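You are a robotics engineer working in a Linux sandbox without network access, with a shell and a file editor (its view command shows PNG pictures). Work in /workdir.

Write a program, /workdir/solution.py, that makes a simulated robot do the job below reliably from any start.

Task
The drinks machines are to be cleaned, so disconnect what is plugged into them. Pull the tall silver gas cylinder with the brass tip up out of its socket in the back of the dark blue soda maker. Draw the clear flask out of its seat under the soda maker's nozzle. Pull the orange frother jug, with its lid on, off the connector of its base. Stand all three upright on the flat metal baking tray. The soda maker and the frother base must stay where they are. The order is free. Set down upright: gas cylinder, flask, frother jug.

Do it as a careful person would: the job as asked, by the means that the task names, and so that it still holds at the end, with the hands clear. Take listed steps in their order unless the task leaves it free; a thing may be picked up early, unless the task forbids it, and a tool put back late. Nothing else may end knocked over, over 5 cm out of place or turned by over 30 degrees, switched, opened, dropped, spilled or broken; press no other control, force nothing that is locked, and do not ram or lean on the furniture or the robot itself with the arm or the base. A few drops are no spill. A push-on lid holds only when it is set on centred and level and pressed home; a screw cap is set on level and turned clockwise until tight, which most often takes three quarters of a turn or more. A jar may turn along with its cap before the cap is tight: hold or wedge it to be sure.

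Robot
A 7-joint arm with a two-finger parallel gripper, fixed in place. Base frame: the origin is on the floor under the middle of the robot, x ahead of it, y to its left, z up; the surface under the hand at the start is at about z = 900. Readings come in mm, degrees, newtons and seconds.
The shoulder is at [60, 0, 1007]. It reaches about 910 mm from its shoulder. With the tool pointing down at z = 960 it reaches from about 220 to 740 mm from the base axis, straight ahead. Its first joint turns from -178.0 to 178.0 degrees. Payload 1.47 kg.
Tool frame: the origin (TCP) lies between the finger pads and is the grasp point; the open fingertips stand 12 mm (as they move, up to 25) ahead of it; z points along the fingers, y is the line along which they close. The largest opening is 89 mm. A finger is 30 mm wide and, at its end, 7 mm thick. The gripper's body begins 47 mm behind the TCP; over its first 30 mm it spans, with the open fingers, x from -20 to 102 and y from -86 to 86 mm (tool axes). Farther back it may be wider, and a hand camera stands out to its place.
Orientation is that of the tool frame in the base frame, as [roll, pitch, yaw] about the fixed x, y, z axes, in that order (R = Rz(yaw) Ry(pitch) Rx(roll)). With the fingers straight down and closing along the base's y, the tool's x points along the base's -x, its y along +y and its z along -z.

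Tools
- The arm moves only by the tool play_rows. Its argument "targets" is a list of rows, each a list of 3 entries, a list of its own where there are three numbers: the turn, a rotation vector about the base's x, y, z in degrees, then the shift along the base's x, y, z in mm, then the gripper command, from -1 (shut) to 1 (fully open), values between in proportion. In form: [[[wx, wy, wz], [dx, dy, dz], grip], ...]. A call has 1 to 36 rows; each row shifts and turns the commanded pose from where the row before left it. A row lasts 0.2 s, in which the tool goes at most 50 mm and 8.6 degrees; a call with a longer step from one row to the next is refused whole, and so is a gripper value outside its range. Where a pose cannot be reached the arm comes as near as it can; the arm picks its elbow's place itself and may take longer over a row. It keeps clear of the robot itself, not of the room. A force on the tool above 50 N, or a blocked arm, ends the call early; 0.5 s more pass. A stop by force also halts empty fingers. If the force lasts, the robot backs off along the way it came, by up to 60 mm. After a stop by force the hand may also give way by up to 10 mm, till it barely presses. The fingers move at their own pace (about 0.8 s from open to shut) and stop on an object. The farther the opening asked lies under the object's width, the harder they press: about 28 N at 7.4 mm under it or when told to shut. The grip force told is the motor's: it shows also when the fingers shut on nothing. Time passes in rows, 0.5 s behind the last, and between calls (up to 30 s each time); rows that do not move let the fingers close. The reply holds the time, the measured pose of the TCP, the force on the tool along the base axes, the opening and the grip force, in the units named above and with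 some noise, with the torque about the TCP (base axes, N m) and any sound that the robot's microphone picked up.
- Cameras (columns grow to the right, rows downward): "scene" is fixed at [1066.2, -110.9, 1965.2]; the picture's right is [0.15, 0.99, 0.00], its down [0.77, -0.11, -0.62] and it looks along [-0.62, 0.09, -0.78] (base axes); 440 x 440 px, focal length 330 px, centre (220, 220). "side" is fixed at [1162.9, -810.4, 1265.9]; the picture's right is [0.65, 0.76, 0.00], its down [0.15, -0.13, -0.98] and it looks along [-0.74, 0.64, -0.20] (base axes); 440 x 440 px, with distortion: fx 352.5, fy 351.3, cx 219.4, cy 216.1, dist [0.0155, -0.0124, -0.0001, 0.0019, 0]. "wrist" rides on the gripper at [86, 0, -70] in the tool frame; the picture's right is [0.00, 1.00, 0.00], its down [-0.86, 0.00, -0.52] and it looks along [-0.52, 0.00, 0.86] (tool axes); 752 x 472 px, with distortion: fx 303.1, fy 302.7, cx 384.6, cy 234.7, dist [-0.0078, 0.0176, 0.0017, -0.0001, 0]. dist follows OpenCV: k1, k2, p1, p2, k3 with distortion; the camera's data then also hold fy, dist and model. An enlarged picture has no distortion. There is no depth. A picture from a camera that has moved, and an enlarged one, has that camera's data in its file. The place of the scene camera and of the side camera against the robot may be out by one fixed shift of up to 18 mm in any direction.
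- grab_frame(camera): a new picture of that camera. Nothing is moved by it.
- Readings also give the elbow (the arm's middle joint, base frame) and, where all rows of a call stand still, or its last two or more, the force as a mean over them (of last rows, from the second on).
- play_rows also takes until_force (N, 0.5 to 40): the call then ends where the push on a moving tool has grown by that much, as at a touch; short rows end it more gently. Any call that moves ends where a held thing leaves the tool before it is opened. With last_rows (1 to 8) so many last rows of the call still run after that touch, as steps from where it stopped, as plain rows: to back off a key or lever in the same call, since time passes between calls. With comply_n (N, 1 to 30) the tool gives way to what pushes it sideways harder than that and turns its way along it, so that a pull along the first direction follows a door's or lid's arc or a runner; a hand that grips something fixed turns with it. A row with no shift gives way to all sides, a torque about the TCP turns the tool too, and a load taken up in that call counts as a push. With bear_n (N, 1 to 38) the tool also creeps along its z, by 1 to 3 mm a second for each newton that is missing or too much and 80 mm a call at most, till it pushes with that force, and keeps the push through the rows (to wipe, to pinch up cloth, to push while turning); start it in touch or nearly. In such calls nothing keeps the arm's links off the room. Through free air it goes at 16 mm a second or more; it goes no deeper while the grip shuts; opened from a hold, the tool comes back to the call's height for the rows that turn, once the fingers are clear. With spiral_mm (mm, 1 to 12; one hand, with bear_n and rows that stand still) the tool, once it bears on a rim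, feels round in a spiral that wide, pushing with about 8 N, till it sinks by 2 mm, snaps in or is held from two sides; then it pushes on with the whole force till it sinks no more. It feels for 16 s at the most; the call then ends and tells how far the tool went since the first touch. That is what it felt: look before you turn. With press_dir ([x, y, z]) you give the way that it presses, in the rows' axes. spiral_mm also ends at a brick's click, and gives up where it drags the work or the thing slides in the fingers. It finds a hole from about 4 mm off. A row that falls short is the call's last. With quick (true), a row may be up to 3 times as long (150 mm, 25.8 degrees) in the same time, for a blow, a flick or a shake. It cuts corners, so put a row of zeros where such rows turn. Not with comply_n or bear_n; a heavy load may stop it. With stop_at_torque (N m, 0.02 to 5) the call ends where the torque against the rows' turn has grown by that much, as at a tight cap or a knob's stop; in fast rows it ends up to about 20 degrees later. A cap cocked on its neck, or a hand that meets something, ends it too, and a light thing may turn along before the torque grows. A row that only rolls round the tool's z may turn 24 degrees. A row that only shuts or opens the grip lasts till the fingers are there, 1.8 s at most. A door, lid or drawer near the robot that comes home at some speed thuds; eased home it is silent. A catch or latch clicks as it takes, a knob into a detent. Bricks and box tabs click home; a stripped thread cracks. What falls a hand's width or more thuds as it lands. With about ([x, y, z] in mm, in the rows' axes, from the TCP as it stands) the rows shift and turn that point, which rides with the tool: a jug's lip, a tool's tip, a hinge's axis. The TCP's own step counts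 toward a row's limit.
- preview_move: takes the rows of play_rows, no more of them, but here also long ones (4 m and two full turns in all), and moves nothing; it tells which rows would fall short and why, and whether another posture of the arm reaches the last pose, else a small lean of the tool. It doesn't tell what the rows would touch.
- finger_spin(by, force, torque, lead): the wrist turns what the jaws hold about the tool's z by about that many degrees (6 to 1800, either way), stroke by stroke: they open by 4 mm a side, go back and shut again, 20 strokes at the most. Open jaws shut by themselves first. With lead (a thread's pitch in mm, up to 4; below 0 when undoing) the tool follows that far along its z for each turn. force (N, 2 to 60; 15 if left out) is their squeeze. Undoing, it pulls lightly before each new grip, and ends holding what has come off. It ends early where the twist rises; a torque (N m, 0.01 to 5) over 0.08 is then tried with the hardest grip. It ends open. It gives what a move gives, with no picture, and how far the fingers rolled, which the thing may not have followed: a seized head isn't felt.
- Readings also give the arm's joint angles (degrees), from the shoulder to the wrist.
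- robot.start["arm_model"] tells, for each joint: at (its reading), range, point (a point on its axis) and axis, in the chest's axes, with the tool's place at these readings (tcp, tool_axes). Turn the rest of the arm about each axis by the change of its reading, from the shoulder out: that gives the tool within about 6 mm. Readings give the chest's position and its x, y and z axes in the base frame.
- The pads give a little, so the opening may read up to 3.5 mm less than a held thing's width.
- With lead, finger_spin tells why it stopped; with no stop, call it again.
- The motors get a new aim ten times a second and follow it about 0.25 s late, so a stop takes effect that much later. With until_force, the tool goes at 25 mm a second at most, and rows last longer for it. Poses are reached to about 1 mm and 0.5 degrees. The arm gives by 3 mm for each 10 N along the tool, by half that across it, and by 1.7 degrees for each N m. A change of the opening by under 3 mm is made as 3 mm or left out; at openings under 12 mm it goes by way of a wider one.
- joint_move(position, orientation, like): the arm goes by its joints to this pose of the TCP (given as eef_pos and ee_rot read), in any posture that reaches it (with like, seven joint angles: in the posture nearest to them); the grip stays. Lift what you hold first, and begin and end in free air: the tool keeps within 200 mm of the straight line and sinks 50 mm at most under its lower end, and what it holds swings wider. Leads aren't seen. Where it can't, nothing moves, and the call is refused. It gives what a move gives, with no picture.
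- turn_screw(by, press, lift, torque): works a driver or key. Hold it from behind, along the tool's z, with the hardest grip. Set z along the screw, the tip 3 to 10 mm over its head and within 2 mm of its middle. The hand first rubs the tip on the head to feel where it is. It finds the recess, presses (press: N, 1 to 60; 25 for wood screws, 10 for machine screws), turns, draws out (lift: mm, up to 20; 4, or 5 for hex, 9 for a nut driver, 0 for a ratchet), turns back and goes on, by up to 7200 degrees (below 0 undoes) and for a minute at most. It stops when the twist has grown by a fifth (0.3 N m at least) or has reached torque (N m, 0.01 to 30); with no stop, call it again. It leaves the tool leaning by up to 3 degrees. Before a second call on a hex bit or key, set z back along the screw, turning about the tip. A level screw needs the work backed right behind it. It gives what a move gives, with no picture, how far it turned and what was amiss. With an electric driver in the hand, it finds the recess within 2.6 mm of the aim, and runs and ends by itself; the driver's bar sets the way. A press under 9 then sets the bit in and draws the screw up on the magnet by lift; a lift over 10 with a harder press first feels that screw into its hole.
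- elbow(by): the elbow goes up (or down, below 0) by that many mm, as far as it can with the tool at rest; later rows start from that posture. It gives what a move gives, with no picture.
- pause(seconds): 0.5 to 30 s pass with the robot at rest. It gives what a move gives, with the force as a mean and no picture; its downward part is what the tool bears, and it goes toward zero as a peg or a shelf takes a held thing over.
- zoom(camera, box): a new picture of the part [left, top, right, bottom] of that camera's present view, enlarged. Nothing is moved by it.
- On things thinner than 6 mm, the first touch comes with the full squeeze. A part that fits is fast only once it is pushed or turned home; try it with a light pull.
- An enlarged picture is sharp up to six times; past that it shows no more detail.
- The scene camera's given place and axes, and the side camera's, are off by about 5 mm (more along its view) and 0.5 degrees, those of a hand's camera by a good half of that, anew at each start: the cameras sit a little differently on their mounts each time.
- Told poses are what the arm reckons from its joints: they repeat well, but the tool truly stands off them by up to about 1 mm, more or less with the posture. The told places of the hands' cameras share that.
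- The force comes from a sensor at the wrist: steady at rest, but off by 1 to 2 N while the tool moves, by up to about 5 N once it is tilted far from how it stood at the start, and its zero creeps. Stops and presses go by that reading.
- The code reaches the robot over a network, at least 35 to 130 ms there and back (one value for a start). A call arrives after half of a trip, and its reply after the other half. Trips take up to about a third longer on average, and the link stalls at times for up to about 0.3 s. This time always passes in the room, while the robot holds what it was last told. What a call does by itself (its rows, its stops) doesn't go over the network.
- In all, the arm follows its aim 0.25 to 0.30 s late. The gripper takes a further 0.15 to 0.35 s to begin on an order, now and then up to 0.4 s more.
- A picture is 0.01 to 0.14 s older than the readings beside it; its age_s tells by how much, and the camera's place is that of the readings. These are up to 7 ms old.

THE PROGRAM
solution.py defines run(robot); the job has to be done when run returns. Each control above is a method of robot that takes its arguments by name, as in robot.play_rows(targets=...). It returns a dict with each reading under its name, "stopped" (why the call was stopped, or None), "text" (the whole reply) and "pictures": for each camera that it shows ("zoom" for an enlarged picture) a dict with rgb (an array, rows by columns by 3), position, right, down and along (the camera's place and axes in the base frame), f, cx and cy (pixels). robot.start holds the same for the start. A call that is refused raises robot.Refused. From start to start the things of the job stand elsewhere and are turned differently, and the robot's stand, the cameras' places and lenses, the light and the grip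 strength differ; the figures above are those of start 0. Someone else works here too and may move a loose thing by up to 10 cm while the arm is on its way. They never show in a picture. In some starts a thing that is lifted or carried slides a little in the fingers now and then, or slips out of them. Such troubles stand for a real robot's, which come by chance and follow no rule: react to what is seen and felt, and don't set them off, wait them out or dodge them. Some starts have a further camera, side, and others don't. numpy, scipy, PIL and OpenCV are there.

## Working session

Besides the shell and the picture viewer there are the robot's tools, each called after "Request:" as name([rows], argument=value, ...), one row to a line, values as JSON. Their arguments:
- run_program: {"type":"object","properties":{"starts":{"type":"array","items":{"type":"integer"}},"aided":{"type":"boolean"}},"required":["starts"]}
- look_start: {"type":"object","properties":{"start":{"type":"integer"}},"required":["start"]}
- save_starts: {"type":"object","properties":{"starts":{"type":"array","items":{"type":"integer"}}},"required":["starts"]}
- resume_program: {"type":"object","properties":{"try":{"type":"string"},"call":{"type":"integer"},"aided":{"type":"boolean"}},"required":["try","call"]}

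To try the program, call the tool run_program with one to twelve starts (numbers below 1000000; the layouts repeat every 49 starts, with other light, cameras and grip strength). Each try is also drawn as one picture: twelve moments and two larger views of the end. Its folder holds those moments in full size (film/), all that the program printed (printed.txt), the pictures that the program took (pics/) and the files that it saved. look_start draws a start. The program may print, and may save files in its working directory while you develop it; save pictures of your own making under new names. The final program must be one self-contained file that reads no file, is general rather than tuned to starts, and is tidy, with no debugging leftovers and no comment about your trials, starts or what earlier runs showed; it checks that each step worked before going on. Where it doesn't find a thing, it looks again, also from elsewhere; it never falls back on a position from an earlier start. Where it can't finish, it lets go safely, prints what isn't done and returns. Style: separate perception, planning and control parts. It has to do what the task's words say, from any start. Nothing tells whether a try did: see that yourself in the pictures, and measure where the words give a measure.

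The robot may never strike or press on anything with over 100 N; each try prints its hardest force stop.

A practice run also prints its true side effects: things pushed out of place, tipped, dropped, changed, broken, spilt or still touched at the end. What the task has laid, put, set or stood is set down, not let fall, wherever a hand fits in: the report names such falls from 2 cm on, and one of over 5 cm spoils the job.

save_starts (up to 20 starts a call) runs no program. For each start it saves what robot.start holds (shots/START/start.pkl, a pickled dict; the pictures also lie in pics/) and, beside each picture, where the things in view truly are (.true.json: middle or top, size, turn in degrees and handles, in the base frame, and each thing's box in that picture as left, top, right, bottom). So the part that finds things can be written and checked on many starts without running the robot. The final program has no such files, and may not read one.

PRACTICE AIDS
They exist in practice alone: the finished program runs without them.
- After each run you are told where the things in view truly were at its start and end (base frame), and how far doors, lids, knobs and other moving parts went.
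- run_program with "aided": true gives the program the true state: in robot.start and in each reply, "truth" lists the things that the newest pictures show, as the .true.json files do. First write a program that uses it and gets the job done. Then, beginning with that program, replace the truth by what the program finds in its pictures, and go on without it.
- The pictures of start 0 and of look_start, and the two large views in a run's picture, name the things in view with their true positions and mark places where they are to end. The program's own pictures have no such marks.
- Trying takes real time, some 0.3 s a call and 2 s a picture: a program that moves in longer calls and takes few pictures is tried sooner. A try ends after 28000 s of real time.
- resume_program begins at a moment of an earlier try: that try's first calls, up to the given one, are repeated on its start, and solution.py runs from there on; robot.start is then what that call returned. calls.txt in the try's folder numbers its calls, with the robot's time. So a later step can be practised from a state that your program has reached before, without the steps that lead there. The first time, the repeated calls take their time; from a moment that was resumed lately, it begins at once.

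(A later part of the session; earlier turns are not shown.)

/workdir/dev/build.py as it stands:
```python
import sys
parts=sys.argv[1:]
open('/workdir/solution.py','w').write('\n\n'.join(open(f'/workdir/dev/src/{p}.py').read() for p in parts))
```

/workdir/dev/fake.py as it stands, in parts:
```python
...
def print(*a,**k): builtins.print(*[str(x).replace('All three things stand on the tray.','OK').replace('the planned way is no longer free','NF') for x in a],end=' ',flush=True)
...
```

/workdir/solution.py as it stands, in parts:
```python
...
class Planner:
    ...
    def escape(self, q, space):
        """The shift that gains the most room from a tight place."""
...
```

```bash
cd /workdir && python3 dev/build.py a_head b_see c_plan d_ctl && diff dev/solution_045.py solution.py | grep '^>' | cut -c3- ; awk 'length>132{print FILENAME": "FNR" "length}' solution.py; python3 - <<'E'
import ast,re
s=open('/workdir/solution.py').read();t=ast.parse(s);names=set()
for n in ast.walk(t):
    if isinstance(n,(ast.FunctionDef,ast.ClassDef)): names.add(n.name)
    elif isinstance(n,ast.Name) and isinstance(n.ctx,ast.Store): names.add(n.id)
    elif isinstance(n,ast.alias): names.add(n.asname or n.name)
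print('unused:',[n for n in names if len(re.findall(r'\b'+re.escape(n)+r'\b',s))<2])
E
```

```text
# From the robot's foot, facing the counter: points of its top, and the middles of the squares that a search goes through.
COUNTER_POINTS = list(product(range(350, 800, 25), range(-800, 800, 25), [0]))
ON_THE_COUNTER = list(product(range(350, 800, 220), range(-770, 800, 220), [0]))
BESIDE_THE_ROBOT = list(product((-310, -90, 130), (-770, -550, -330, 330, 550, 770), [0]))
def likeliest(matches, count):
    return sorted(matches, key=lambda match: -match.rating * match.share ** 0.3)[:count]


    """A picture of the counter with its camera's place, and the spheres of the robot that may stand in its way."""
    def __init__(self, camera, picture, robot_spheres, counter):
        self.camera, self.robot_spheres, self.counter_points = camera, robot_spheres, counter.place(COUNTER_POINTS)
        columns, rows = self.project(self.counter_points[self.shows(self.counter_points)]).astype(int).T
    def candidates(self, thing, squares):
        """The likeliest places of a thing, at most two from each of these squares."""
        found, step = [], 12 if isinstance(SHAPES[thing.name][0], Round) else 20
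        for x, y, _ in squares:
            turned = [replace(thing, x=x, y=y, yaw=yaw, foot=TABLE) for yaw in range(0, SYMMETRY.get(thing.name, 360), 30)]
            found += likeliest([self.best_near(guess, (), 110, 10, step) for guess in turned], 2)
        return [self.match(match.thing, (), 24, 15) for match in likeliest(found, 8)]
    """Finds the things in views, follows them, and notices when one has been moved.

    `counter` is a frame at the robot's foot that faces the counter. It is taken from the press, which stands square on that.
    """
        self.counter, self.counter_doubt = Thing("counter", 0, 0), 180.0
    def _squares(self, thing):
        """Where a thing is sought: a loose one round where it was lost, the press to all sides, the rest on the counter."""
        if thing.name in SEATS:
            return thing.origin + list(product((-110, 110), (-110, 110), [0]))
        return self.counter.place(ON_THE_COUNTER + (BESIDE_THE_ROBOT if thing.name == "citrus press" else []))

    def _face_counter(self):
        """Turns the counter's frame as the press becomes better known, but not when someone turns the press."""
        press, slot = self.things.get("citrus press"), self.slots["citrus press"][2]
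        if press and abs(wrapped(press.yaw - self.counter.yaw)) <= self.counter_doubt:
            self.counter = replace(self.counter, yaw=press.yaw)
            self.counter_doubt = min(self.counter_doubt, 5 + 5 * np.sqrt(self.covariance[slot, slot]))

        squares = self._squares(thing)
        places = [match.thing for view in views for match in view.candidates(thing, squares) if match.rating > self.FAIR]
        self._face_counter()
            self._face_counter()
def placed(prisms, frame):
    """Prisms that are given in a thing's frame, in the base frame."""
    return [np.r_[frame.place([u, v, 0])[:2], yaw + np.radians(frame.yaw), sizes] for u, v, yaw, *sizes in prisms]
ROBOT_STAND = [prism(25, 42, 0, 155, 180, 0, 0, 750), prism(-100, 170, 0, 0, 0, 65, 0, 1520),
               prism(-100, 168, 0, 85, 100, 20, 1470, 1630)]
# From the robot's foot, facing the counter: the cupboards behind, and the counter with a layer for things that aren't looked for.
LOW_CLUTTER = TABLE + 65
FURNITURE = [prism(-1350, 0, 0, 1000, 2000, 0, 0, 2500), prism(1230, 0, 0, 1000, 2000, 0, 0, LOW_CLUTTER)]
# Farther off and at the counter's ends such things are taken to be higher.
CLUTTER = [prism(1760, 0, 0, 1000, 2000, 0, 0, TABLE + 180), prism(1230, 1610, 0, 1000, 1000, 0, 0, TABLE + 160),
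           prism(1050, -1620, 0, 1000, 1000, 0, 0, TABLE + 130)]
        self.variety, self.good_ways = 1.0, deque(maxlen=16)
        self.furniture, self.clutter, self.blocks = [], [], []

    def furnish(self, counter, things, sought):
        """Lays out the room round the things that have been found."""
        self.furniture, self.clutter = placed(FURNITURE, counter), placed(CLUTTER, counter)
        self.blocks = surroundings(self.arm, counter, things, sought)
        obstacles = prisms_of(things) + self.blocks + self.furniture + self.clutter
        return Space(self.arm, obstacles + self.furniture, obstacles if for_hand else [], hand, self.SLACK)
        rise = np.maximum(0, LOW_CLUTTER + MARGIN + rng.uniform(8, 130, count) - lowest)
def surroundings(arm, counter, things, sought):
    cover = [prism(1290, 0, 0, 1000, 2000, 0, 0, max(part[7] for part in prisms_of(unfound)))] if unfound else []
    blocks = placed(cover, counter)
        blocks += placed(ROUND_THE_FROTHER, replace(counter, x=base.x, y=base.y))
    BODIES = (Thing("citrus press", 0, 0), Thing("tray", 0, 0), Thing("soda maker", 0, 0, seated=("flask", "gas cylinder")),
        self.search(robot.start["pictures"])
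    def pictures(self, cameras):
        return {camera: self.driver.picture(camera) for camera in cameras}

    def view(self, camera, picture):
        return View(camera, picture, self.arm.bulk(self.driver.q, self.hand()), self.tracker.counter)

    def views(self, pictures):
        return [self.view(camera, pictures[camera]) for camera in sorted(pictures)]
        robot_spheres = self.arm.bulk(self.driver.q, hand_spheres(self.load.grasp.hold.width))
        view = View("wrist", self.driver.picture("wrist"), robot_spheres, self.tracker.counter)
    def search(self, pictures):
        """Looks for each thing that is sought, with what is by then known of the counter."""
        self.sought = [thing for thing in self.sought if not self.tracker.find(thing, self.views(pictures))]
        self.take_in(pictures)

    def take_in(self, pictures):
        """Updates what is known from the pictures, and gives the names of the things that have been moved."""
        moved = [name for view in self.views(pictures) for name in self.tracker.update(view)]
        self.planner.furnish(self.tracker.counter, self.tracker.things, self.sought)
        return self.take_in(self.pictures(cameras))
            self.look_at(self.tracker.counter.place([520, (-350, 350, 0)[self.looks["counter"] % 3], 100]), (450, 750))
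        self.search(self.pictures(self.cameras))
unused: []
```

Request:
run_program(starts=[341,342,343,344,345,346,347,348,349,350,351,352])

```text
start 341: the program ran to its end; ended at 410 s after 193 calls; force stops 0; side effects: none; picture: runs/049_start341/film.png
truly, at the start (base frame, mm): gas cylinder middle [448.0, -34.0, 1073.0], turned -28.0 degrees; baking tray middle [79.0, -585.0, 909.0], turned -135.0 degrees; soda flask middle [390.0, -142.0, 1028.0], turned -28.0 degrees; frother jug middle [730.0, 79.0, 987.0], turned 45.0 degrees; soda maker middle [416.0, -95.0, 1075.0], turned -28.0 degrees; milk frother base middle [726.0, 52.0, 915.0], turned 45.0 degrees; citrus press ram middle [269.0, -368.0, 1209.0], slid to -0.0 (shut 0.0, open 85.0); lever citrus press middle [258.0, -357.0, 1095.0], turned 45.0 degrees; citrus press lever middle [249.0, -278.0, 1428.0], turned to -0.0 degrees (shut 0.0, open 105.0); gas key middle [390.0, -142.0, 1228.0], slid to -0.0 (shut 0.0, open 3.0); soda maker head middle [391.0, -139.0, 1197.0], slid to 0.4 (shut 0.0, open 30.0); juice glass middle [354.0, -552.0, 945.0], turned 135.0 degrees
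truly, at the end (base frame, mm): gas cylinder middle [141.0, -460.0, 1057.0], turned 61.0 degrees; baking tray middle [79.0, -585.0, 909.0], turned -135.0 degrees; soda flask middle [99.0, -562.0, 1011.0], turned -102.0 degrees; frother jug middle [18.0, -660.0, 966.0], turned 9.0 degrees; soda maker middle [416.0, -95.0, 1075.0], turned -28.0 degrees; milk frother base middle [726.0, 52.0, 915.0], turned 45.0 degrees; frother lid middle [-4.0, -664.0, 1037.0], turned 9.0 degrees; dinner fork middle [-139.0, -719.0, 901.0], turned -134.0 degrees; lever citrus press middle [258.0, -357.0, 1095.0], turned 45.0 degrees; citrus press ram middle [269.0, -368.0, 1209.0], slid to -0.0 (shut 0.0, open 85.0); dinner plate middle [-212.0, -849.0, 910.0], turned 135.0 degrees; juice glass middle [354.0, -552.0, 945.0], turned 135.0 degrees
truly, parts that move: citrus press ram slides from 0 (shut) to 85 (open) mm: -0 at the start, -0 to -0 on the way, -0 at the end; citrus press lever turns from 0 (shut) to 105 (open) degrees: -0 at the start, -0 to -0 on the way, -0 at the end; gas key slides from 0 (shut) to 3 (open) mm: -0 at the start, -0 to -0 on the way, -0 at the end; soda maker head slides from 0 (shut) to 30 (open) mm: 0.4 at the start, 0.2 to 0.4 on the way, 0.2 at the end; frother key slides from 0 (shut) to 3 (open) mm: -0 at the start, -0 to -0 on the way, -0 at the end; egg boiler switch turns from -8 (shut) to 8 (open) degrees: -8 at the start, -8 to -8 on the way, -8 at the end; spinner crank turns from 0 (shut) to 360 (open) degrees: 0 at the start, 0 to 0 on the way, 0 at the end; spinner basket turns from 0 (shut) to 360 (open) degrees: 0 at the start, 0 to 0 on the way, 0 at the end
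Setback: the planned way is no longer free.
Setback: the flask has slid down too far to clear its seat.
All three things stand on the tray.

start 342: the program ran to its end; ended at 418 s after 162 calls; force stops 0; side effects: none; picture: runs/049_start342/film.png
truly, at the start (base frame, mm): gas cylinder middle [381.0, 258.0, 1073.0], turned -35.0 degrees; baking tray middle [470.0, -358.0, 909.0], turned -90.0 degrees; soda flask middle [311.0, 157.0, 1028.0], turned -35.0 degrees; frother jug middle [460.0, 572.0, 987.0], turned 90.0 degrees; soda maker middle [342.0, 202.0, 1075.0], turned -35.0 degrees; milk frother base middle [477.0, 550.0, 915.0], turned 90.0 degrees; citrus press ram middle [450.0, -70.0, 1209.0], slid to -0.0 (shut 0.0, open 85.0); lever citrus press middle [435.0, -70.0, 1095.0], turned 90.0 degrees; citrus press lever middle [372.0, -21.0, 1428.0], turned to -0.0 degrees (shut 0.0, open 105.0); dinner fork middle [410.0, -607.0, 901.0], turned -89.0 degrees; juice glass middle [640.0, -140.0, 945.0], turned 180.0 degrees
truly, at the end (base frame, mm): gas cylinder middle [399.0, -228.0, 1056.0], turned 106.0 degrees; baking tray middle [470.0, -358.0, 909.0], turned -90.0 degrees; soda flask middle [501.0, -329.0, 1011.0], turned -115.0 degrees; frother jug middle [460.0, -460.0, 966.0], turned 39.0 degrees; soda maker middle [342.0, 202.0, 1075.0], turned -35.0 degrees; milk frother base middle [477.0, 550.0, 915.0], turned 90.0 degrees; frother lid middle [442.0, -474.0, 1037.0], turned 39.0 degrees; dinner fork middle [410.0, -607.0, 901.0], turned -89.0 degrees; dinner plate middle [450.0, -750.0, 910.0], turned 180.0 degrees; lever citrus press middle [435.0, -70.0, 1095.0], turned 90.0 degrees; citrus press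 ram middle [450.0, -70.0, 1209.0], slid to -0.0 (shut 0.0, open 85.0)
truly, parts that move: citrus press ram slides from 0 (shut) to 85 (open) mm: -0 at the start, -0 to -0 on the way, -0 at the end; citrus press lever turns from 0 (shut) to 105 (open) degrees: -0 at the start, -0 to -0 on the way, -0 at the end; gas key slides from 0 (shut) to 3 (open) mm: -0 at the start, -0 to -0 on the way, -0 at the end; soda maker head slides from 0 (shut) to 30 (open) mm: 0.4 at the start, 0.3 to 0.4 on the way, 0.3 at the end; frother key slides from 0 (shut) to 3 (open) mm: -0 at the start, -0 to -0 on the way, -0 at the end; egg boiler switch turns from -8 (shut) to 8 (open) degrees: -8 at the start, -8 to -8 on the way, -8 at the end; mill crank turns from 0 (shut) to 360 (open) degrees: -0 at the start, -0 to -0 on the way, -0 at the end; cutlery top drawer slides from 0 (shut) to 414 (open) mm: 0 at the start, 0 to 0 on the way, 0 at the end
Setback: the planned way is no longer free.
All three things stand on the tray.

start 343: the program ran to its end; ended at 323 s after 141 calls; force stops 0; side effects: none; picture: runs/049_start343/film.png
truly, at the start (base frame, mm): gas cylinder middle [396.0, 281.0, 1073.0], turned 97.0 degrees; baking tray middle [570.0, -458.0, 909.0], turned -90.0 degrees; soda flask middle [518.0, 295.0, 1028.0], turned 97.0 degrees; frother jug middle [560.0, 472.0, 987.0], turned 90.0 degrees; soda maker middle [464.0, 289.0, 1075.0], turned 97.0 degrees; milk frother base middle [577.0, 450.0, 915.0], turned 90.0 degrees; gas key middle [518.0, 295.0, 1228.0], slid to -0.0 (shut 0.0, open 3.0); soda maker head middle [515.0, 295.0, 1197.0], slid to 0.4 (shut 0.0, open 30.0); citrus press lever middle [472.0, -121.0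, 1428.0], turned to -0.0 degrees (shut 0.0, open 105.0); citrus press ram middle [550.0, -170.0, 1209.0], slid to -0.0 (shut 0.0, open 85.0); lever citrus press middle [535.0, -170.0, 1095.0], turned 90.0 degrees; frother lid middle [560.0, 450.0, 1057.0], turned 90.0 degrees; lettuce heart leaf middle [640.0, 35.0, 911.0], turned 90.0 degrees
truly, at the end (base frame, mm): gas cylinder middle [501.0, -460.0, 1057.0], turned 66.0 degrees; baking tray middle [569.0, -458.0, 909.0], turned -90.0 degrees; soda flask middle [571.0, -365.0, 1011.0], turned -34.0 degrees; frother jug middle [545.0, -550.0, 966.0], turned 89.0 degrees; soda maker middle [464.0, 289.0, 1075.0], turned 97.0 degrees; milk frother base middle [577.0, 450.0, 915.0], turned 90.0 degrees; frother lid middle [544.0, -573.0, 1037.0], turned 89.0 degrees; dinner fork middle [510.0, -707.0, 901.0], turned -89.0 degrees; lever citrus press middle [535.0, -170.0, 1095.0], turned 90.0 degrees; citrus press ram middle [550.0, -170.0, 1209.0], slid to -0.0 (shut 0.0, open 85.0); dinner plate middle [550.0, -850.0, 910.0], turned 180.0 degrees
truly, parts that move: gas key slides from 0 (shut) to 3 (open) mm: -0 at the start, -0 to -0 on the way, -0 at the end; soda maker head slides from 0 (shut) to 30 (open) mm: 0.4 at the start, 0.3 to 0.4 on the way, 0.3 at the end; citrus press lever turns from 0 (shut) to 105 (open) degrees: -0 at the start, -0 to -0 on the way, -0 at the end; citrus press ram slides from 0 (shut) to 85 (open) mm: -0 at the start, -0 to -0 on the way, -0 at the end; frother key slides from 0 (shut) to 3 (open) mm: -0 at the start, -0 to -0 on the way, -0 at the end; egg boiler switch turns from -8 (shut) to 8 (open) degrees: -8 at the start, -8 to -8 on the way, -8 at the end; spinner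 basket turns from 0 (shut) to 360 (open) degrees: 0 at the start, 0 to 0 on the way, 0 at the end; cutlery top drawer slides from 0 (shut) to 414 (open) mm: 0 at the start, 0 to 0 on the way, 0 at the end
All three things stand on the tray.

start 344: the program ran to its end; ended at 379 s after 151 calls; force stops 0; side effects: none; picture: runs/049_start344/film.png
truly, at the start (base frame, mm): gas cylinder middle [380.0, 232.0, 1073.0], turned -12.0 degrees; baking tray middle [520.0, -458.0, 909.0], turned -90.0 degrees; soda flask middle [355.0, 112.0, 1028.0], turned -12.0 degrees; frother jug middle [510.0, 472.0, 987.0], turned 90.0 degrees; soda maker middle [366.0, 165.0, 1075.0], turned -12.0 degrees; milk frother base middle [527.0, 450.0, 915.0], turned 90.0 degrees; gas key middle [355.0, 112.0, 1228.0], slid to -0.0 (shut 0.0, open 3.0); soda maker head middle [356.0, 115.0, 1197.0], slid to 0.4 (shut 0.0, open 30.0); citrus press ram middle [500.0, -170.0, 1209.0], slid to -0.0 (shut 0.0, open 85.0); lever citrus press middle [485.0, -170.0, 1095.0], turned 90.0 degrees; citrus press lever middle [422.0, -121.0, 1428.0], turned to -0.0 degrees (shut 0.0, open 105.0); lettuce heart leaf middle [590.0, 35.0, 911.0], turned 90.0 degrees; salad plate middle [620.0, 35.0, 910.0], turned 90.0 degrees
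truly, at the end (base frame, mm): gas cylinder middle [520.0, -456.0, 1057.0], turned 99.0 degrees; baking tray middle [520.0, -458.0, 909.0], turned -90.0 degrees; soda flask middle [489.0, -364.0, 1011.0], turned -102.0 degrees; frother jug middle [487.0, -550.0, 966.0], turned 109.0 degrees; soda maker middle [366.0, 165.0, 1075.0], turned -12.0 degrees; milk frother base middle [527.0, 450.0, 915.0], turned 90.0 degrees; frother lid middle [495.0, -571.0, 1037.0], turned 109.0 degrees; dinner fork middle [460.0, -707.0, 901.0], turned -89.0 degrees; lever citrus press middle [485.0, -170.0, 1095.0], turned 90.0 degrees; citrus press ram middle [500.0, -170.0, 1209.0], slid to -0.0 (shut 0.0, open 85.0); dinner plate middle [500.0, -850.0, 910.0], turned 180.0 degrees; juice glass middle [690.0, -240.0, 945.0], turned 180.0 degrees
truly, parts that move: gas key slides from 0 (shut) to 3 (open) mm: -0 at the start, -0 to -0 on the way, -0 at the end; soda maker head slides from 0 (shut) to 30 (open) mm: 0.4 at the start, 0.3 to 0.4 on the way, 0.3 at the end; citrus press ram slides from 0 (shut) to 85 (open) mm: -0 at the start, -0 to -0 on the way, -0 at the end; citrus press lever turns from 0 (shut) to 105 (open) degrees: -0 at the start, -0 to -0 on the way, -0 at the end; frother key slides from 0 (shut) to 3 (open) mm: -0 at the start, -0 to -0 on the way, -0 at the end; mill crank turns from 0 (shut) to 360 (open) degrees: -0 at the start, -0 to -0 on the way, -0 at the end; egg boiler switch turns from -8 (shut) to 8 (open) degrees: -8 at the start, -8 to -8 on the way, -8 at the end; cutlery top drawer slides from 0 (shut) to 414 (open) mm: 0 at the start, 0 to 0 on the way, 0 at the end
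Setback: the planned way is no longer free.
Setback: the planned way is no longer free.
All three things stand on the tray.

start 345: the program ran to its end; ended at 337 s after 141 calls; force stops 0; side effects: none; picture: runs/049_start345/film.png
truly, at the start (base frame, mm): gas cylinder middle [335.0, 68.0, 1073.0], turned 89.0 degrees; baking tray middle [520.0, -458.0, 909.0], turned -90.0 degrees; soda flask middle [458.0, 66.0, 1028.0], turned 89.0 degrees; frother jug middle [510.0, 472.0, 987.0], turned 90.0 degrees; soda maker middle [404.0, 67.0, 1075.0], turned 89.0 degrees; milk frother base middle [527.0, 450.0, 915.0], turned 90.0 degrees; gas key middle [458.0, 66.0, 1228.0], slid to -0.0 (shut 0.0, open 3.0); soda maker head middle [455.0, 66.0, 1197.0], slid to 0.4 (shut 0.0, open 30.0); citrus press lever middle [422.0, -121.0, 1428.0], turned to -0.0 degrees (shut 0.0, open 105.0); citrus press ram middle [500.0, -170.0, 1209.0], slid to -0.0 (shut 0.0, open 85.0); lever citrus press middle [485.0, -170.0, 1095.0], turned 90.0 degrees; lettuce heart leaf middle [590.0, 35.0, 911.0], turned 90.0 degrees
truly, at the end (base frame, mm): gas cylinder middle [451.0, -327.0, 1056.0], turned 166.0 degrees; baking tray middle [519.0, -458.0, 909.0], turned -90.0 degrees; soda flask middle [551.0, -426.0, 1011.0], turned 179.0 degrees; frother jug middle [538.0, -563.0, 966.0], turned 38.0 degrees; soda maker middle [404.0, 67.0, 1075.0], turned 89.0 degrees; milk frother base middle [527.0, 450.0, 915.0], turned 90.0 degrees; frother lid middle [521.0, -577.0, 1037.0], turned 39.0 degrees; dinner fork middle [460.0, -707.0, 901.0], turned -89.0 degrees; lever citrus press middle [485.0, -170.0, 1095.0], turned 90.0 degrees; citrus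 press ram middle [500.0, -170.0, 1209.0], slid to -0.0 (shut 0.0, open 85.0); dinner plate middle [500.0, -850.0, 910.0], turned 180.0 degrees
truly, parts that move: gas key slides from 0 (shut) to 3 (open) mm: -0 at the start, -0 to -0 on the way, -0 at the end; soda maker head slides from 0 (shut) to 30 (open) mm: 0.4 at the start, 0.3 to 0.4 on the way, 0.3 at the end; citrus press lever turns from 0 (shut) to 105 (open) degrees: -0 at the start, -0 to -0 on the way, -0 at the end; citrus press ram slides from 0 (shut) to 85 (open) mm: -0 at the start, -0 to -0 on the way, -0 at the end; frother key slides from 0 (shut) to 3 (open) mm: -0 at the start, -0 to -0 on the way, -0 at the end; egg boiler switch turns from -8 (shut) to 8 (open) degrees: -8 at the start, -8 to -8 on the way, -8 at the end; spinner crank turns from 0 (shut) to 360 (open) degrees: 0 at the start, 0 to 0 on the way, 0 at the end; spinner basket turns from 0 (shut) to 360 (open) degrees: 0 at the start, 0 to 0 on the way, 0 at the end
All three things stand on the tray.

start 346: the program ran to its end; ended at 443 s after 198 calls; force stops 0; side effects: frother jug tipped; egg lid was pushed out of place; frother lid was pushed out of place; frother jug was dropped, not set down; picture: runs/049_start346/film.png
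truly, at the start (base frame, mm): gas cylinder middle [402.0, 347.0, 1073.0], turned 81.0 degrees; baking tray middle [520.0, -358.0, 909.0], turned -90.0 degrees; soda flask middle [524.0, 328.0, 1028.0], turned 81.0 degrees; frother jug middle [510.0, 572.0, 987.0], turned 90.0 degrees; soda maker middle [470.0, 336.0, 1075.0], turned 81.0 degrees; milk frother base middle [527.0, 550.0, 915.0], turned 90.0 degrees; citrus press lever middle [422.0, -21.0, 1428.0], turned to -0.0 degrees (shut 0.0, open 105.0); citrus press ram middle [500.0, -70.0, 1209.0], slid to -0.0 (shut 0.0, open 85.0); lever citrus press middle [485.0, -70.0, 1095.0], turned 90.0 degrees
truly, at the end (base frame, mm): gas cylinder middle [456.0, -256.0, 1056.0], turned 137.0 degrees; baking tray middle [520.0, -358.0, 909.0], turned -90.0 degrees; soda flask middle [560.0, -358.0, 1011.0], turned -15.0 degrees; frother jug middle [500.0, 705.0, 951.0], turned 100.0 degrees; soda maker middle [470.0, 336.0, 1075.0], turned 81.0 degrees; milk frother base middle [527.0, 550.0, 915.0], turned 90.0 degrees; dinner fork middle [460.0, -607.0, 901.0], turned -89.0 degrees; citrus press ram middle [500.0, -70.0, 1209.0], slid to -0.0 (shut 0.0, open 85.0); lever citrus press middle [485.0, -70.0, 1095.0], turned 90.0 degrees
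truly, parts that move: citrus press lever turns from 0 (shut) to 105 (open) degrees: -0 at the start, -0 to -0 on the way, -0 at the end; citrus press ram slides from 0 (shut) to 85 (open) mm: -0 at the start, -0 to -0 on the way, -0 at the end; gas key slides from 0 (shut) to 3 (open) mm: -0 at the start, -0 to -0 on the way, -0 at the end; soda maker head slides from 0 (shut) to 30 (open) mm: 0.4 at the start, 0.3 to 0.4 on the way, 0.3 at the end; frother key slides from 0 (shut) to 3 (open) mm: -0 at the start, -0 to -0 on the way, -0 at the end; egg boiler switch turns from -8 (shut) to 8 (open) degrees: -8 at the start, -8 to -8 on the way, -8 at the end; spinner crank turns from 0 (shut) to 360 (open) degrees: 0 at the start, 0 to 0 on the way, 0 at the end; spinner basket turns from 0 (shut) to 360 (open) degrees: 0 at the start, 0 to 0 on the way, 0 at the end
Setback: the frother jug slipped out of the fingers.
Setback: the frother jug has been moved.
Setback: the planned way is no longer free.
Setback: the frother jug has been moved.
Setback: the frother jug has been moved.
Not done: frother jug not stood on the tray.

start 347: the program ran to its end; ended at 320 s after 140 calls; force stops 0; side effects: none; picture: runs/049_start347/film.png
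truly, at the start (base frame, mm): gas cylinder middle [640.0, 326.0, 1073.0], turned -77.0 degrees; baking tray middle [570.0, -408.0, 909.0], turned -90.0 degrees; soda flask middle [521.0, 298.0, 1028.0], turned -77.0 degrees; frother jug middle [560.0, 522.0, 987.0], turned 90.0 degrees; soda maker middle [573.0, 310.0, 1075.0], turned -77.0 degrees; milk frother base middle [577.0, 500.0, 915.0], turned 90.0 degrees; citrus press ram middle [550.0, -120.0, 1209.0], slid to -0.0 (shut 0.0, open 85.0); citrus press lever middle [472.0, -71.0, 1428.0], turned to -0.0 degrees (shut 0.0, open 105.0); lever citrus press middle [535.0, -120.0, 1095.0], turned 90.0 degrees; gas key middle [521.0, 298.0, 1228.0], slid to -0.0 (shut 0.0, open 3.0); soda maker head middle [524.0, 298.0, 1197.0], slid to 0.4 (shut 0.0, open 30.0); lettuce heart leaf middle [640.0, 85.0, 911.0], turned 90.0 degrees
truly, at the end (base frame, mm): gas cylinder middle [502.0, -278.0, 1056.0], turned -137.0 degrees; baking tray middle [569.0, -408.0, 909.0], turned -90.0 degrees; soda flask middle [603.0, -347.0, 1011.0], turned -138.0 degrees; frother jug middle [555.0, -504.0, 966.0], turned 60.0 degrees; soda maker middle [573.0, 310.0, 1075.0], turned -77.0 degrees; milk frother base middle [577.0, 500.0, 915.0], turned 90.0 degrees; frother lid middle [543.0, -523.0, 1037.0], turned 60.0 degrees; dinner fork middle [510.0, -657.0, 901.0], turned -89.0 degrees; lever citrus press middle [535.0, -120.0, 1095.0], turned 90.0 degrees; citrus press ram middle [550.0, -120.0, 1209.0], slid to -0.0 (shut 0.0, open 85.0); juice glass middle [740.0, -190.0, 945.0], turned 180.0 degrees; dinner plate middle [550.0, -800.0, 910.0], turned 180.0 degrees
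truly, parts that move: citrus press ram slides from 0 (shut) to 85 (open) mm: -0 at the start, -0 to -0 on the way, -0 at the end; citrus press lever turns from 0 (shut) to 105 (open) degrees: -0 at the start, -0 to -0 on the way, -0 at the end; gas key slides from 0 (shut) to 3 (open) mm: -0 at the start, -0 to -0 on the way, -0 at the end; soda maker head slides from 0 (shut) to 30 (open) mm: 0.4 at the start, 0.3 to 0.4 on the way, 0.3 at the end; frother key slides from 0 (shut) to 3 (open) mm: -0 at the start, -0 to -0 on the way, -0 at the end; egg boiler switch turns from -8 (shut) to 8 (open) degrees: -8 at the start, -8 to -8 on the way, -8 at the end; spinner basket turns from 0 (shut) to 360 (open) degrees: 0 at the start, 0 to 0 on the way, 0 at the end; spinner crank turns from 0 (shut) to 360 (open) degrees: 0 at the start, 0 to 0 on the way, 0 at the end
All three things stand on the tray.

start 348: the program ran to its end; ended at 485 s after 196 calls; force stops 0; side effects: none; picture: runs/049_start348/film.png
truly, at the start (base frame, mm): gas cylinder middle [537.0, 356.0, 1073.0], turned -84.0 degrees; baking tray middle [570.0, -408.0, 909.0], turned -90.0 degrees; soda flask middle [414.0, 342.0, 1028.0], turned -84.0 degrees; frother jug middle [560.0, 522.0, 987.0], turned 90.0 degrees; soda maker middle [468.0, 348.0, 1075.0], turned -84.0 degrees; milk frother base middle [577.0, 500.0, 915.0], turned 90.0 degrees; citrus press ram middle [550.0, -120.0, 1209.0], slid to -0.0 (shut 0.0, open 85.0); citrus press lever middle [472.0, -71.0, 1428.0], turned to -0.0 degrees (shut 0.0, open 105.0); lever citrus press middle [535.0, -120.0, 1095.0], turned 90.0 degrees
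truly, at the end (base frame, mm): gas cylinder middle [607.0, -407.0, 1056.0], turned 129.0 degrees; baking tray middle [570.0, -408.0, 909.0], turned -90.0 degrees; soda flask middle [506.0, -283.0, 1011.0], turned -3.0 degrees; frother jug middle [544.0, -499.0, 966.0], turned 83.0 degrees; soda maker middle [468.0, 348.0, 1075.0], turned -84.0 degrees; milk frother base middle [577.0, 500.0, 915.0], turned 90.0 degrees; frother lid middle [540.0, -522.0, 1037.0], turned 94.0 degrees; dinner fork middle [510.0, -657.0, 901.0], turned -89.0 degrees; lever citrus press middle [535.0, -120.0, 1095.0], turned 90.0 degrees; citrus press ram middle [550.0, -120.0, 1209.0], slid to -0.0 (shut 0.0, open 85.0); dinner plate middle [550.0, -800.0, 910.0], turned 180.0 degrees
truly, parts that move: citrus press ram slides from 0 (shut) to 85 (open) mm: -0 at the start, -0 to -0 on the way, -0 at the end; citrus press lever turns from 0 (shut) to 105 (open) degrees: -0 at the start, -0 to -0 on the way, -0 at the end; gas key slides from 0 (shut) to 3 (open) mm: -0 at the start, -0 to -0 on the way, -0 at the end; soda maker head slides from 0 (shut) to 30 (open) mm: 0.4 at the start, 0.2 to 0.4 on the way, 0.2 at the end; egg boiler switch turns from -8 (shut) to 8 (open) degrees: -8 at the start, -8 to -8 on the way, -8 at the end; frother key slides from 0 (shut) to 3 (open) mm: -0 at the start, -0 to -0 on the way, -0 at the end; mill crank turns from 0 (shut) to 360 (open) degrees: -0 at the start, -0 to -0 on the way, -0 at the end; spinner crank turns from 0 (shut) to 360 (open) degrees: 0 at the start, 0 to 0 on the way, 0 at the end
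Setback: the planned way is no longer free.
Setback: the planned way is no longer free.
Setback: the flask slipped out of the fingers.
All three things stand on the tray.

start 349: the program ran to its end; ended at 356 s after 141 calls; force stops 0; side effects: none; picture: runs/049_start349/film.png
truly, at the start (base frame, mm): gas cylinder middle [536.0, 294.0, 1073.0], turned -85.0 degrees; baking tray middle [520.0, -408.0, 909.0], turned -90.0 degrees; soda flask middle [413.0, 283.0, 1028.0], turned -85.0 degrees; frother jug middle [510.0, 522.0, 987.0], turned 90.0 degrees; soda maker middle [467.0, 288.0, 1075.0], turned -85.0 degrees; milk frother base middle [527.0, 500.0, 915.0], turned 90.0 degrees; gas key middle [413.0, 283.0, 1228.0], slid to -0.0 (shut 0.0, open 3.0); soda maker head middle [416.0, 284.0, 1197.0], slid to 0.4 (shut 0.0, open 30.0); citrus press lever middle [422.0, -71.0, 1428.0], turned to -0.0 degrees (shut 0.0, open 105.0); frother lid middle [510.0, 500.0, 1057.0], turned 90.0 degrees; citrus press ram middle [500.0, -120.0, 1209.0], slid to -0.0 (shut 0.0, open 85.0); lever citrus press middle [485.0, -120.0, 1095.0], turned 90.0 degrees
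truly, at the end (base frame, mm): gas cylinder middle [460.0, -275.0, 1056.0], turned 150.0 degrees; baking tray middle [520.0, -408.0, 909.0], turned -90.0 degrees; soda flask middle [489.0, -376.0, 1011.0], turned -115.0 degrees; frother jug middle [481.0, -506.0, 966.0], turned 129.0 degrees; soda maker middle [467.0, 288.0, 1075.0], turned -85.0 degrees; milk frother base middle [527.0, 500.0, 915.0], turned 90.0 degrees; frother lid middle [495.0, -524.0, 1037.0], turned 129.0 degrees; dinner fork middle [460.0, -657.0, 901.0], turned -89.0 degrees; lever citrus press middle [485.0, -120.0, 1095.0], turned 90.0 degrees; citrus press ram middle [500.0, -120.0, 1209.0], slid to -0.0 (shut 0.0, open 85.0); dinner plate middle [500.0, -800.0, 910.0], turned 180.0 degrees
truly, parts that move: gas key slides from 0 (shut) to 3 (open) mm: -0 at the start, -0 to -0 on the way, -0 at the end; soda maker head slides from 0 (shut) to 30 (open) mm: 0.4 at the start, 0.2 to 0.4 on the way, 0.2 at the end; citrus press lever turns from 0 (shut) to 105 (open) degrees: -0 at the start, -0 to -0 on the way, -0 at the end; citrus press ram slides from 0 (shut) to 85 (open) mm: -0 at the start, -0 to -0 on the way, -0 at the end; egg boiler switch turns from -8 (shut) to 8 (open) degrees: -8 at the start, -8 to -8 on the way, -8 at the end; frother key slides from 0 (shut) to 3 (open) mm: -0 at the start, -0 to -0 on the way, -0 at the end; cutlery top drawer slides from 0 (shut) to 414 (open) mm: 0 at the start, 0 to 0 on the way, 0 at the end; spinner crank turns from 0 (shut) to 360 (open) degrees: 0 at the start, 0 to 0 on the way, 0 at the end
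All three things stand on the tray.

start 350: the program ran to its end; ended at 382 s after 162 calls; force stops 0; side effects: none; picture: runs/049_start350/film.png
truly, at the start (base frame, mm): gas cylinder middle [331.0, 331.0, 1073.0], turned -4.0 degrees; baking tray middle [470.0, -408.0, 909.0], turned -90.0 degrees; soda flask middle [322.0, 208.0, 1028.0], turned -4.0 degrees; frother jug middle [460.0, 522.0, 987.0], turned 90.0 degrees; soda maker middle [326.0, 262.0, 1075.0], turned -4.0 degrees; milk frother base middle [477.0, 500.0, 915.0], turned 90.0 degrees; citrus press ram middle [450.0, -120.0, 1209.0], slid to -0.0 (shut 0.0, open 85.0); citrus press lever middle [372.0, -71.0, 1428.0], turned to -0.0 degrees (shut 0.0, open 105.0); lever citrus press middle [435.0, -120.0, 1095.0], turned 90.0 degrees; gas key middle [322.0, 208.0, 1228.0], slid to -0.0 (shut 0.0, open 3.0); soda maker head middle [323.0, 211.0, 1197.0], slid to 0.4 (shut 0.0, open 30.0); lettuce heart leaf middle [540.0, 85.0, 911.0], turned 90.0 degrees; salad plate middle [570.0, 85.0, 910.0], turned 90.0 degrees; juice glass middle [630.0, -80.0, 945.0], turned 180.0 degrees
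truly, at the end (base frame, mm): gas cylinder middle [402.0, -406.0, 1056.0], turned 66.0 degrees; baking tray middle [469.0, -408.0, 909.0], turned -90.0 degrees; soda flask middle [471.0, -314.0, 1011.0], turned -65.0 degrees; frother jug middle [454.0, -503.0, 966.0], turned 71.0 degrees; soda maker middle [326.0, 262.0, 1075.0], turned -4.0 degrees; milk frother base middle [477.0, 500.0, 915.0], turned 90.0 degrees; frother lid middle [446.0, -524.0, 1037.0], turned 71.0 degrees; dinner fork middle [410.0, -657.0, 901.0], turned -89.0 degrees; dinner plate middle [450.0, -800.0, 910.0], turned 180.0 degrees; lever citrus press middle [435.0, -120.0, 1095.0], turned 90.0 degrees; citrus press ram middle [450.0, -120.0, 1209.0], slid to -0.0 (shut 0.0, open 85.0)
truly, parts that move: citrus press ram slides from 0 (shut) to 85 (open) mm: -0 at the start, -0 to -0 on the way, -0 at the end; citrus press lever turns from 0 (shut) to 105 (open) degrees: -0 at the start, -0 to -0 on the way, -0 at the end; gas key slides from 0 (shut) to 3 (open) mm: -0 at the start, -0 to -0 on the way, -0 at the end; soda maker head slides from 0 (shut) to 30 (open) mm: 0.4 at the start, 0.3 to 0.4 on the way, 0.3 at the end; egg boiler switch turns from -8 (shut) to 8 (open) degrees: -8 at the start, -8 to -8 on the way, -8 at the end; frother key slides from 0 (shut) to 3 (open) mm: -0 at the start, -0 to -0 on the way, -0 at the end; cutlery top drawer slides from 0 (shut) to 414 (open) mm: 0 at the start, 0 to 0 on the way, 0 at the end; mill crank turns from 0 (shut) to 360 (open) degrees: -0 at the start, -0 to -0 on the way, -0 at the end
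All three things stand on the tray.

start 351: the program ran to its end; ended at 429 s after 156 calls; force stops 0; side effects: none; picture: runs/049_start351/film.png
truly, at the start (base frame, mm): gas cylinder middle [457.0, 262.0, 1073.0], turned 88.0 degrees; baking tray middle [520.0, -408.0, 909.0], turned -90.0 degrees; soda flask middle [580.0, 258.0, 1028.0], turned 88.0 degrees; frother jug middle [510.0, 522.0, 987.0], turned 90.0 degrees; soda maker middle [526.0, 260.0, 1075.0], turned 88.0 degrees; milk frother base middle [527.0, 500.0, 915.0], turned 90.0 degrees; citrus press lever middle [422.0, -71.0, 1428.0], turned to -0.0 degrees (shut 0.0, open 105.0); gas key middle [580.0, 258.0, 1228.0], slid to -0.0 (shut 0.0, open 3.0); soda maker head middle [577.0, 258.0, 1197.0], slid to 0.4 (shut 0.0, open 30.0); citrus press ram middle [500.0, -120.0, 1209.0], slid to -0.0 (shut 0.0, open 85.0); lever citrus press middle [485.0, -120.0, 1095.0], turned 90.0 degrees
truly, at the end (base frame, mm): gas cylinder middle [456.0, -283.0, 1057.0], turned 68.0 degrees; baking tray middle [520.0, -408.0, 909.0], turned -90.0 degrees; soda flask middle [518.0, -349.0, 1011.0], turned -5.0 degrees; frother jug middle [475.0, -506.0, 966.0], turned 132.0 degrees; soda maker middle [526.0, 260.0, 1075.0], turned 88.0 degrees; milk frother base middle [527.0, 500.0, 915.0], turned 90.0 degrees; frother lid middle [489.0, -522.0, 1037.0], turned 145.0 degrees; lever citrus press middle [485.0, -120.0, 1095.0], turned 90.0 degrees; citrus press ram middle [500.0, -120.0, 1209.0], slid to -0.0 (shut 0.0, open 85.0); dinner fork middle [460.0, -657.0, 901.0], turned -89.0 degrees; citrus press lever middle [422.0, -71.0, 1428.0], turned to -0.0 degrees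 (shut 0.0, open 105.0); juice glass middle [690.0, -190.0, 945.0], turned 180.0 degrees
truly, parts that move: citrus press lever turns from 0 (shut) to 105 (open) degrees: -0 at the start, -0 to -0 on the way, -0 at the end; gas key slides from 0 (shut) to 3 (open) mm: -0 at the start, -0 to -0 on the way, -0 at the end; soda maker head slides from 0 (shut) to 30 (open) mm: 0.4 at the start, 0.3 to 0.4 on the way, 0.3 at the end; citrus press ram slides from 0 (shut) to 85 (open) mm: -0 at the start, -0 to -0 on the way, -0 at the end; frother key slides from 0 (shut) to 3 (open) mm: -0 at the start, -0 to -0 on the way, -0 at the end; egg boiler switch turns from -8 (shut) to 8 (open) degrees: -8 at the start, -8 to -8 on the way, -8 at the end; spinner basket turns from 0 (shut) to 360 (open) degrees: 0 at the start, 0 to 0 on the way, 0 at the end; spinner crank turns from 0 (shut) to 360 (open) degrees: 0 at the start, 0 to 0 on the way, 0 at the end
Setback: the planned way is no longer free.
Setback: the planned way is no longer free.
Setback: no way found to bring the flask to the tray.
Setback: no way found to bring the flask to the tray.
Setback: the planned way is no longer free.
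Setback: the planned way is no longer free.
Setback: the planned way is no longer free.
Setback: the planned way is no longer free.
All three things stand on the tray.

start 352: the program ran to its end; ended at 385 s after 152 calls; force stops 0; side effects: none; picture: runs/049_start352/film.png
truly, at the start (base frame, mm): gas cylinder middle [459.0, 257.0, 1073.0], turned -92.0 degrees; baking tray middle [520.0, -408.0, 909.0], turned -90.0 degrees; soda flask middle [336.0, 262.0, 1028.0], turned -92.0 degrees; frother jug middle [510.0, 522.0, 987.0], turned 90.0 degrees; soda maker middle [390.0, 260.0, 1075.0], turned -92.0 degrees; milk frother base middle [527.0, 500.0, 915.0], turned 90.0 degrees; citrus press ram middle [500.0, -120.0, 1209.0], slid to -0.0 (shut 0.0, open 85.0); lever citrus press middle [485.0, -120.0, 1095.0], turned 90.0 degrees; citrus press lever middle [422.0, -71.0, 1428.0], turned to -0.0 degrees (shut 0.0, open 105.0); soda maker head middle [339.0, 262.0, 1197.0], slid to 0.4 (shut 0.0, open 30.0); gas key middle [336.0, 262.0, 1228.0], slid to -0.0 (shut 0.0, open 3.0); lettuce heart leaf middle [590.0, 85.0, 911.0], turned 90.0 degrees
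truly, at the end (base frame, mm): gas cylinder middle [451.0, -277.0, 1056.0], turned 138.0 degrees; baking tray middle [520.0, -408.0, 909.0], turned -90.0 degrees; soda flask middle [553.0, -376.0, 1011.0], turned -102.0 degrees; frother jug middle [501.0, -501.0, 966.0], turned 78.0 degrees; soda maker middle [390.0, 260.0, 1075.0], turned -92.0 degrees; milk frother base middle [527.0, 500.0, 915.0], turned 90.0 degrees; frother lid middle [496.0, -524.0, 1037.0], turned 88.0 degrees; lever citrus press middle [485.0, -120.0, 1095.0], turned 90.0 degrees; citrus press ram middle [500.0, -120.0, 1209.0], slid to -0.0 (shut 0.0, open 85.0); dinner fork middle [460.0, -657.0, 901.0], turned -89.0 degrees; juice glass middle [690.0, -190.0, 945.0], turned 180.0 degrees
truly, parts that move: citrus press ram slides from 0 (shut) to 85 (open) mm: -0 at the start, -0 to -0 on the way, -0 at the end; citrus press lever turns from 0 (shut) to 105 (open) degrees: -0 at the start, -0 to -0 on the way, -0 at the end; soda maker head slides from 0 (shut) to 30 (open) mm: 0.4 at the start, 0.3 to 0.4 on the way, 0.3 at the end; gas key slides from 0 (shut) to 3 (open) mm: -0 at the start, -0 to -0 on the way, -0 at the end; frother key slides from 0 (shut) to 3 (open) mm: -0 at the start, -0 to -0 on the way, -0 at the end; larder door turns from 0 (shut) to 100 (open) degrees: 0 at the start, 0 to 0 on the way, 0 at the end; egg boiler switch turns from -8 (shut) to 8 (open) degrees: -8 at the start, -8 to -8 on the way, -8 at the end; spinner basket turns from 0 (shut) to 360 (open) degrees: 0 at the start, 0 to 0 on the way, 0 at the end
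All three things stand on the tray.
```

View /workdir/runs/049_start346/film.png

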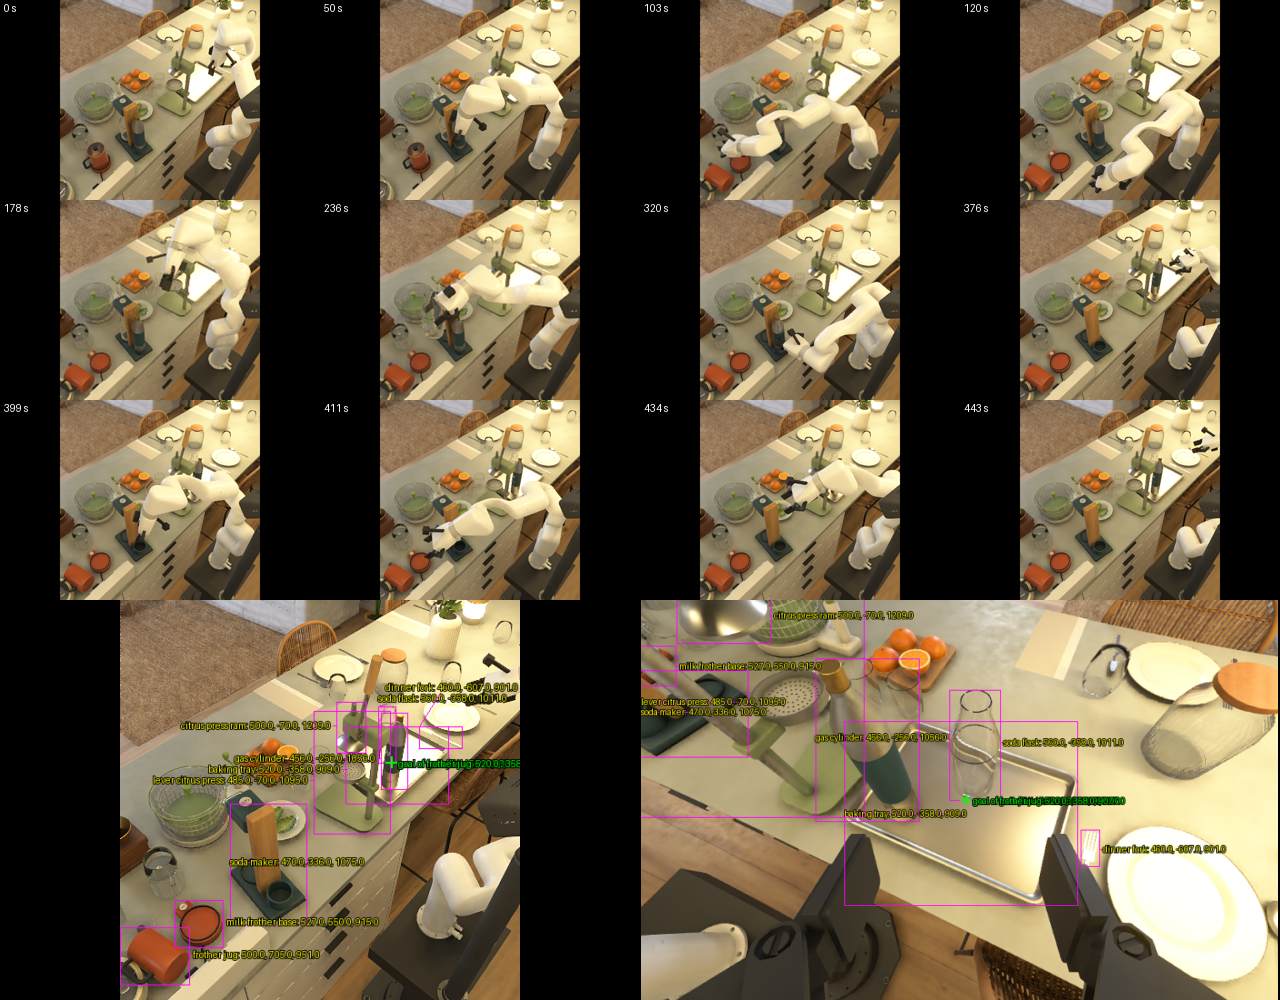

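```bash
cd /workdir && cp solution.py dev/solution_049.py && sed -n 1,62p runs/049_start346/calls.txt | cut -c1-170; ls runs/049_start346/pics | grep png | head -40 | tr '\n' ' '
```

```text
1 24.8 s play_rows
2 30.1 s play_rows
3 34.2 s play_rows
4 38.4 s play_rows
5 42.0 s play_rows
6 46.5 s play_rows
7 46.5 s grab_frame
8 46.6 s grab_frame
9 49.5 s play_rows
10 49.6 s grab_frame
11 49.6 s grab_frame
12 74.0 s play_rows
13 79.5 s play_rows
14 82.1 s play_rows
15 82.2 s grab_frame
16 82.2 s grab_frame
17 87.3 s play_rows
18 87.4 s grab_frame
19 87.5 s grab_frame
20 91.4 s play_rows
21 91.4 s grab_frame
22 91.5 s grab_frame
23 93.2 s pause
24 95.0 s play_rows
25 97.0 s play_rows
26 98.1 s pause
27 100.6 s play_rows
28 101.8 s play_rows
29 103.4 s play_rows
30 106.0 s play_rows
31 106.1 s grab_frame
32 106.2 s grab_frame
33 106.7 s grab_frame
34 106.8 s grab_frame
35 106.9 s grab_frame
36 112.6 s play_rows
37 112.6 s grab_frame
38 112.7 s grab_frame
39 120.3 s play_rows
40 120.3 s grab_frame
41 120.4 s grab_frame
42 127.4 s play_rows
43 127.5 s grab_frame
44 127.5 s grab_frame
45 134.4 s play_rows
46 134.4 s grab_frame
47 134.5 s grab_frame
48 137.3 s play_rows
49 137.3 s grab_frame
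50 137.4 s grab_frame
51 138.0 s grab_frame
52 138.1 s grab_frame
53 138.1 s grab_frame
54 168.4 s play_rows
55 171.7 s play_rows
56 177.6 s play_rows
57 182.6 s play_rows
58 186.2 s play_rows
59 186.2 s grab_frame
60 186.3 s grab_frame
61 191.6 s play_rows
62 191.7 s grab_frame
000_scene.png 000_side.png 000_wrist.png 011_scene.png 012_wrist.png 014_scene.png 015_wrist.png 021_scene.png 022_wrist.png 025_scene.png 026_wrist.png 028_scene.png 029_wrist.png 040_scene.png 041_wrist.png 042_scene.png 043_side.png 044_wrist.png 047_scene.png 048_wrist.png 051_scene.png 052_wrist.png 055_scene.png 056_wrist.png 059_scene.png 060_wrist.png 062_scene.png 063_wrist.png 064_scene.png 065_side.png 066_wrist.png 074_scene.png 075_wrist.png 077_scene.png 078_wrist.png 080_scene.png 081_wrist.png 084_wrist.png 087_wrist.png 112_scene.png 
```

```bash
cd /workdir && cat > solution.py <<'E'
def run(robot):
    s=robot.start
    print(s['text'][:900])
    for cam in ('wrist','scene','side'):
        r=robot.grab_frame(camera=cam)
        print(cam,[(t['name'],t.get('centre'),t.get('size'),t.get('yaw'),t.get('tilt')) for t in r.get('truth',[]) if 'egg' in t['name'] and 'boil' in t['name'] or t['name'] in ('egg lid','frother jug')])
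E
```

```text
(no output)
```

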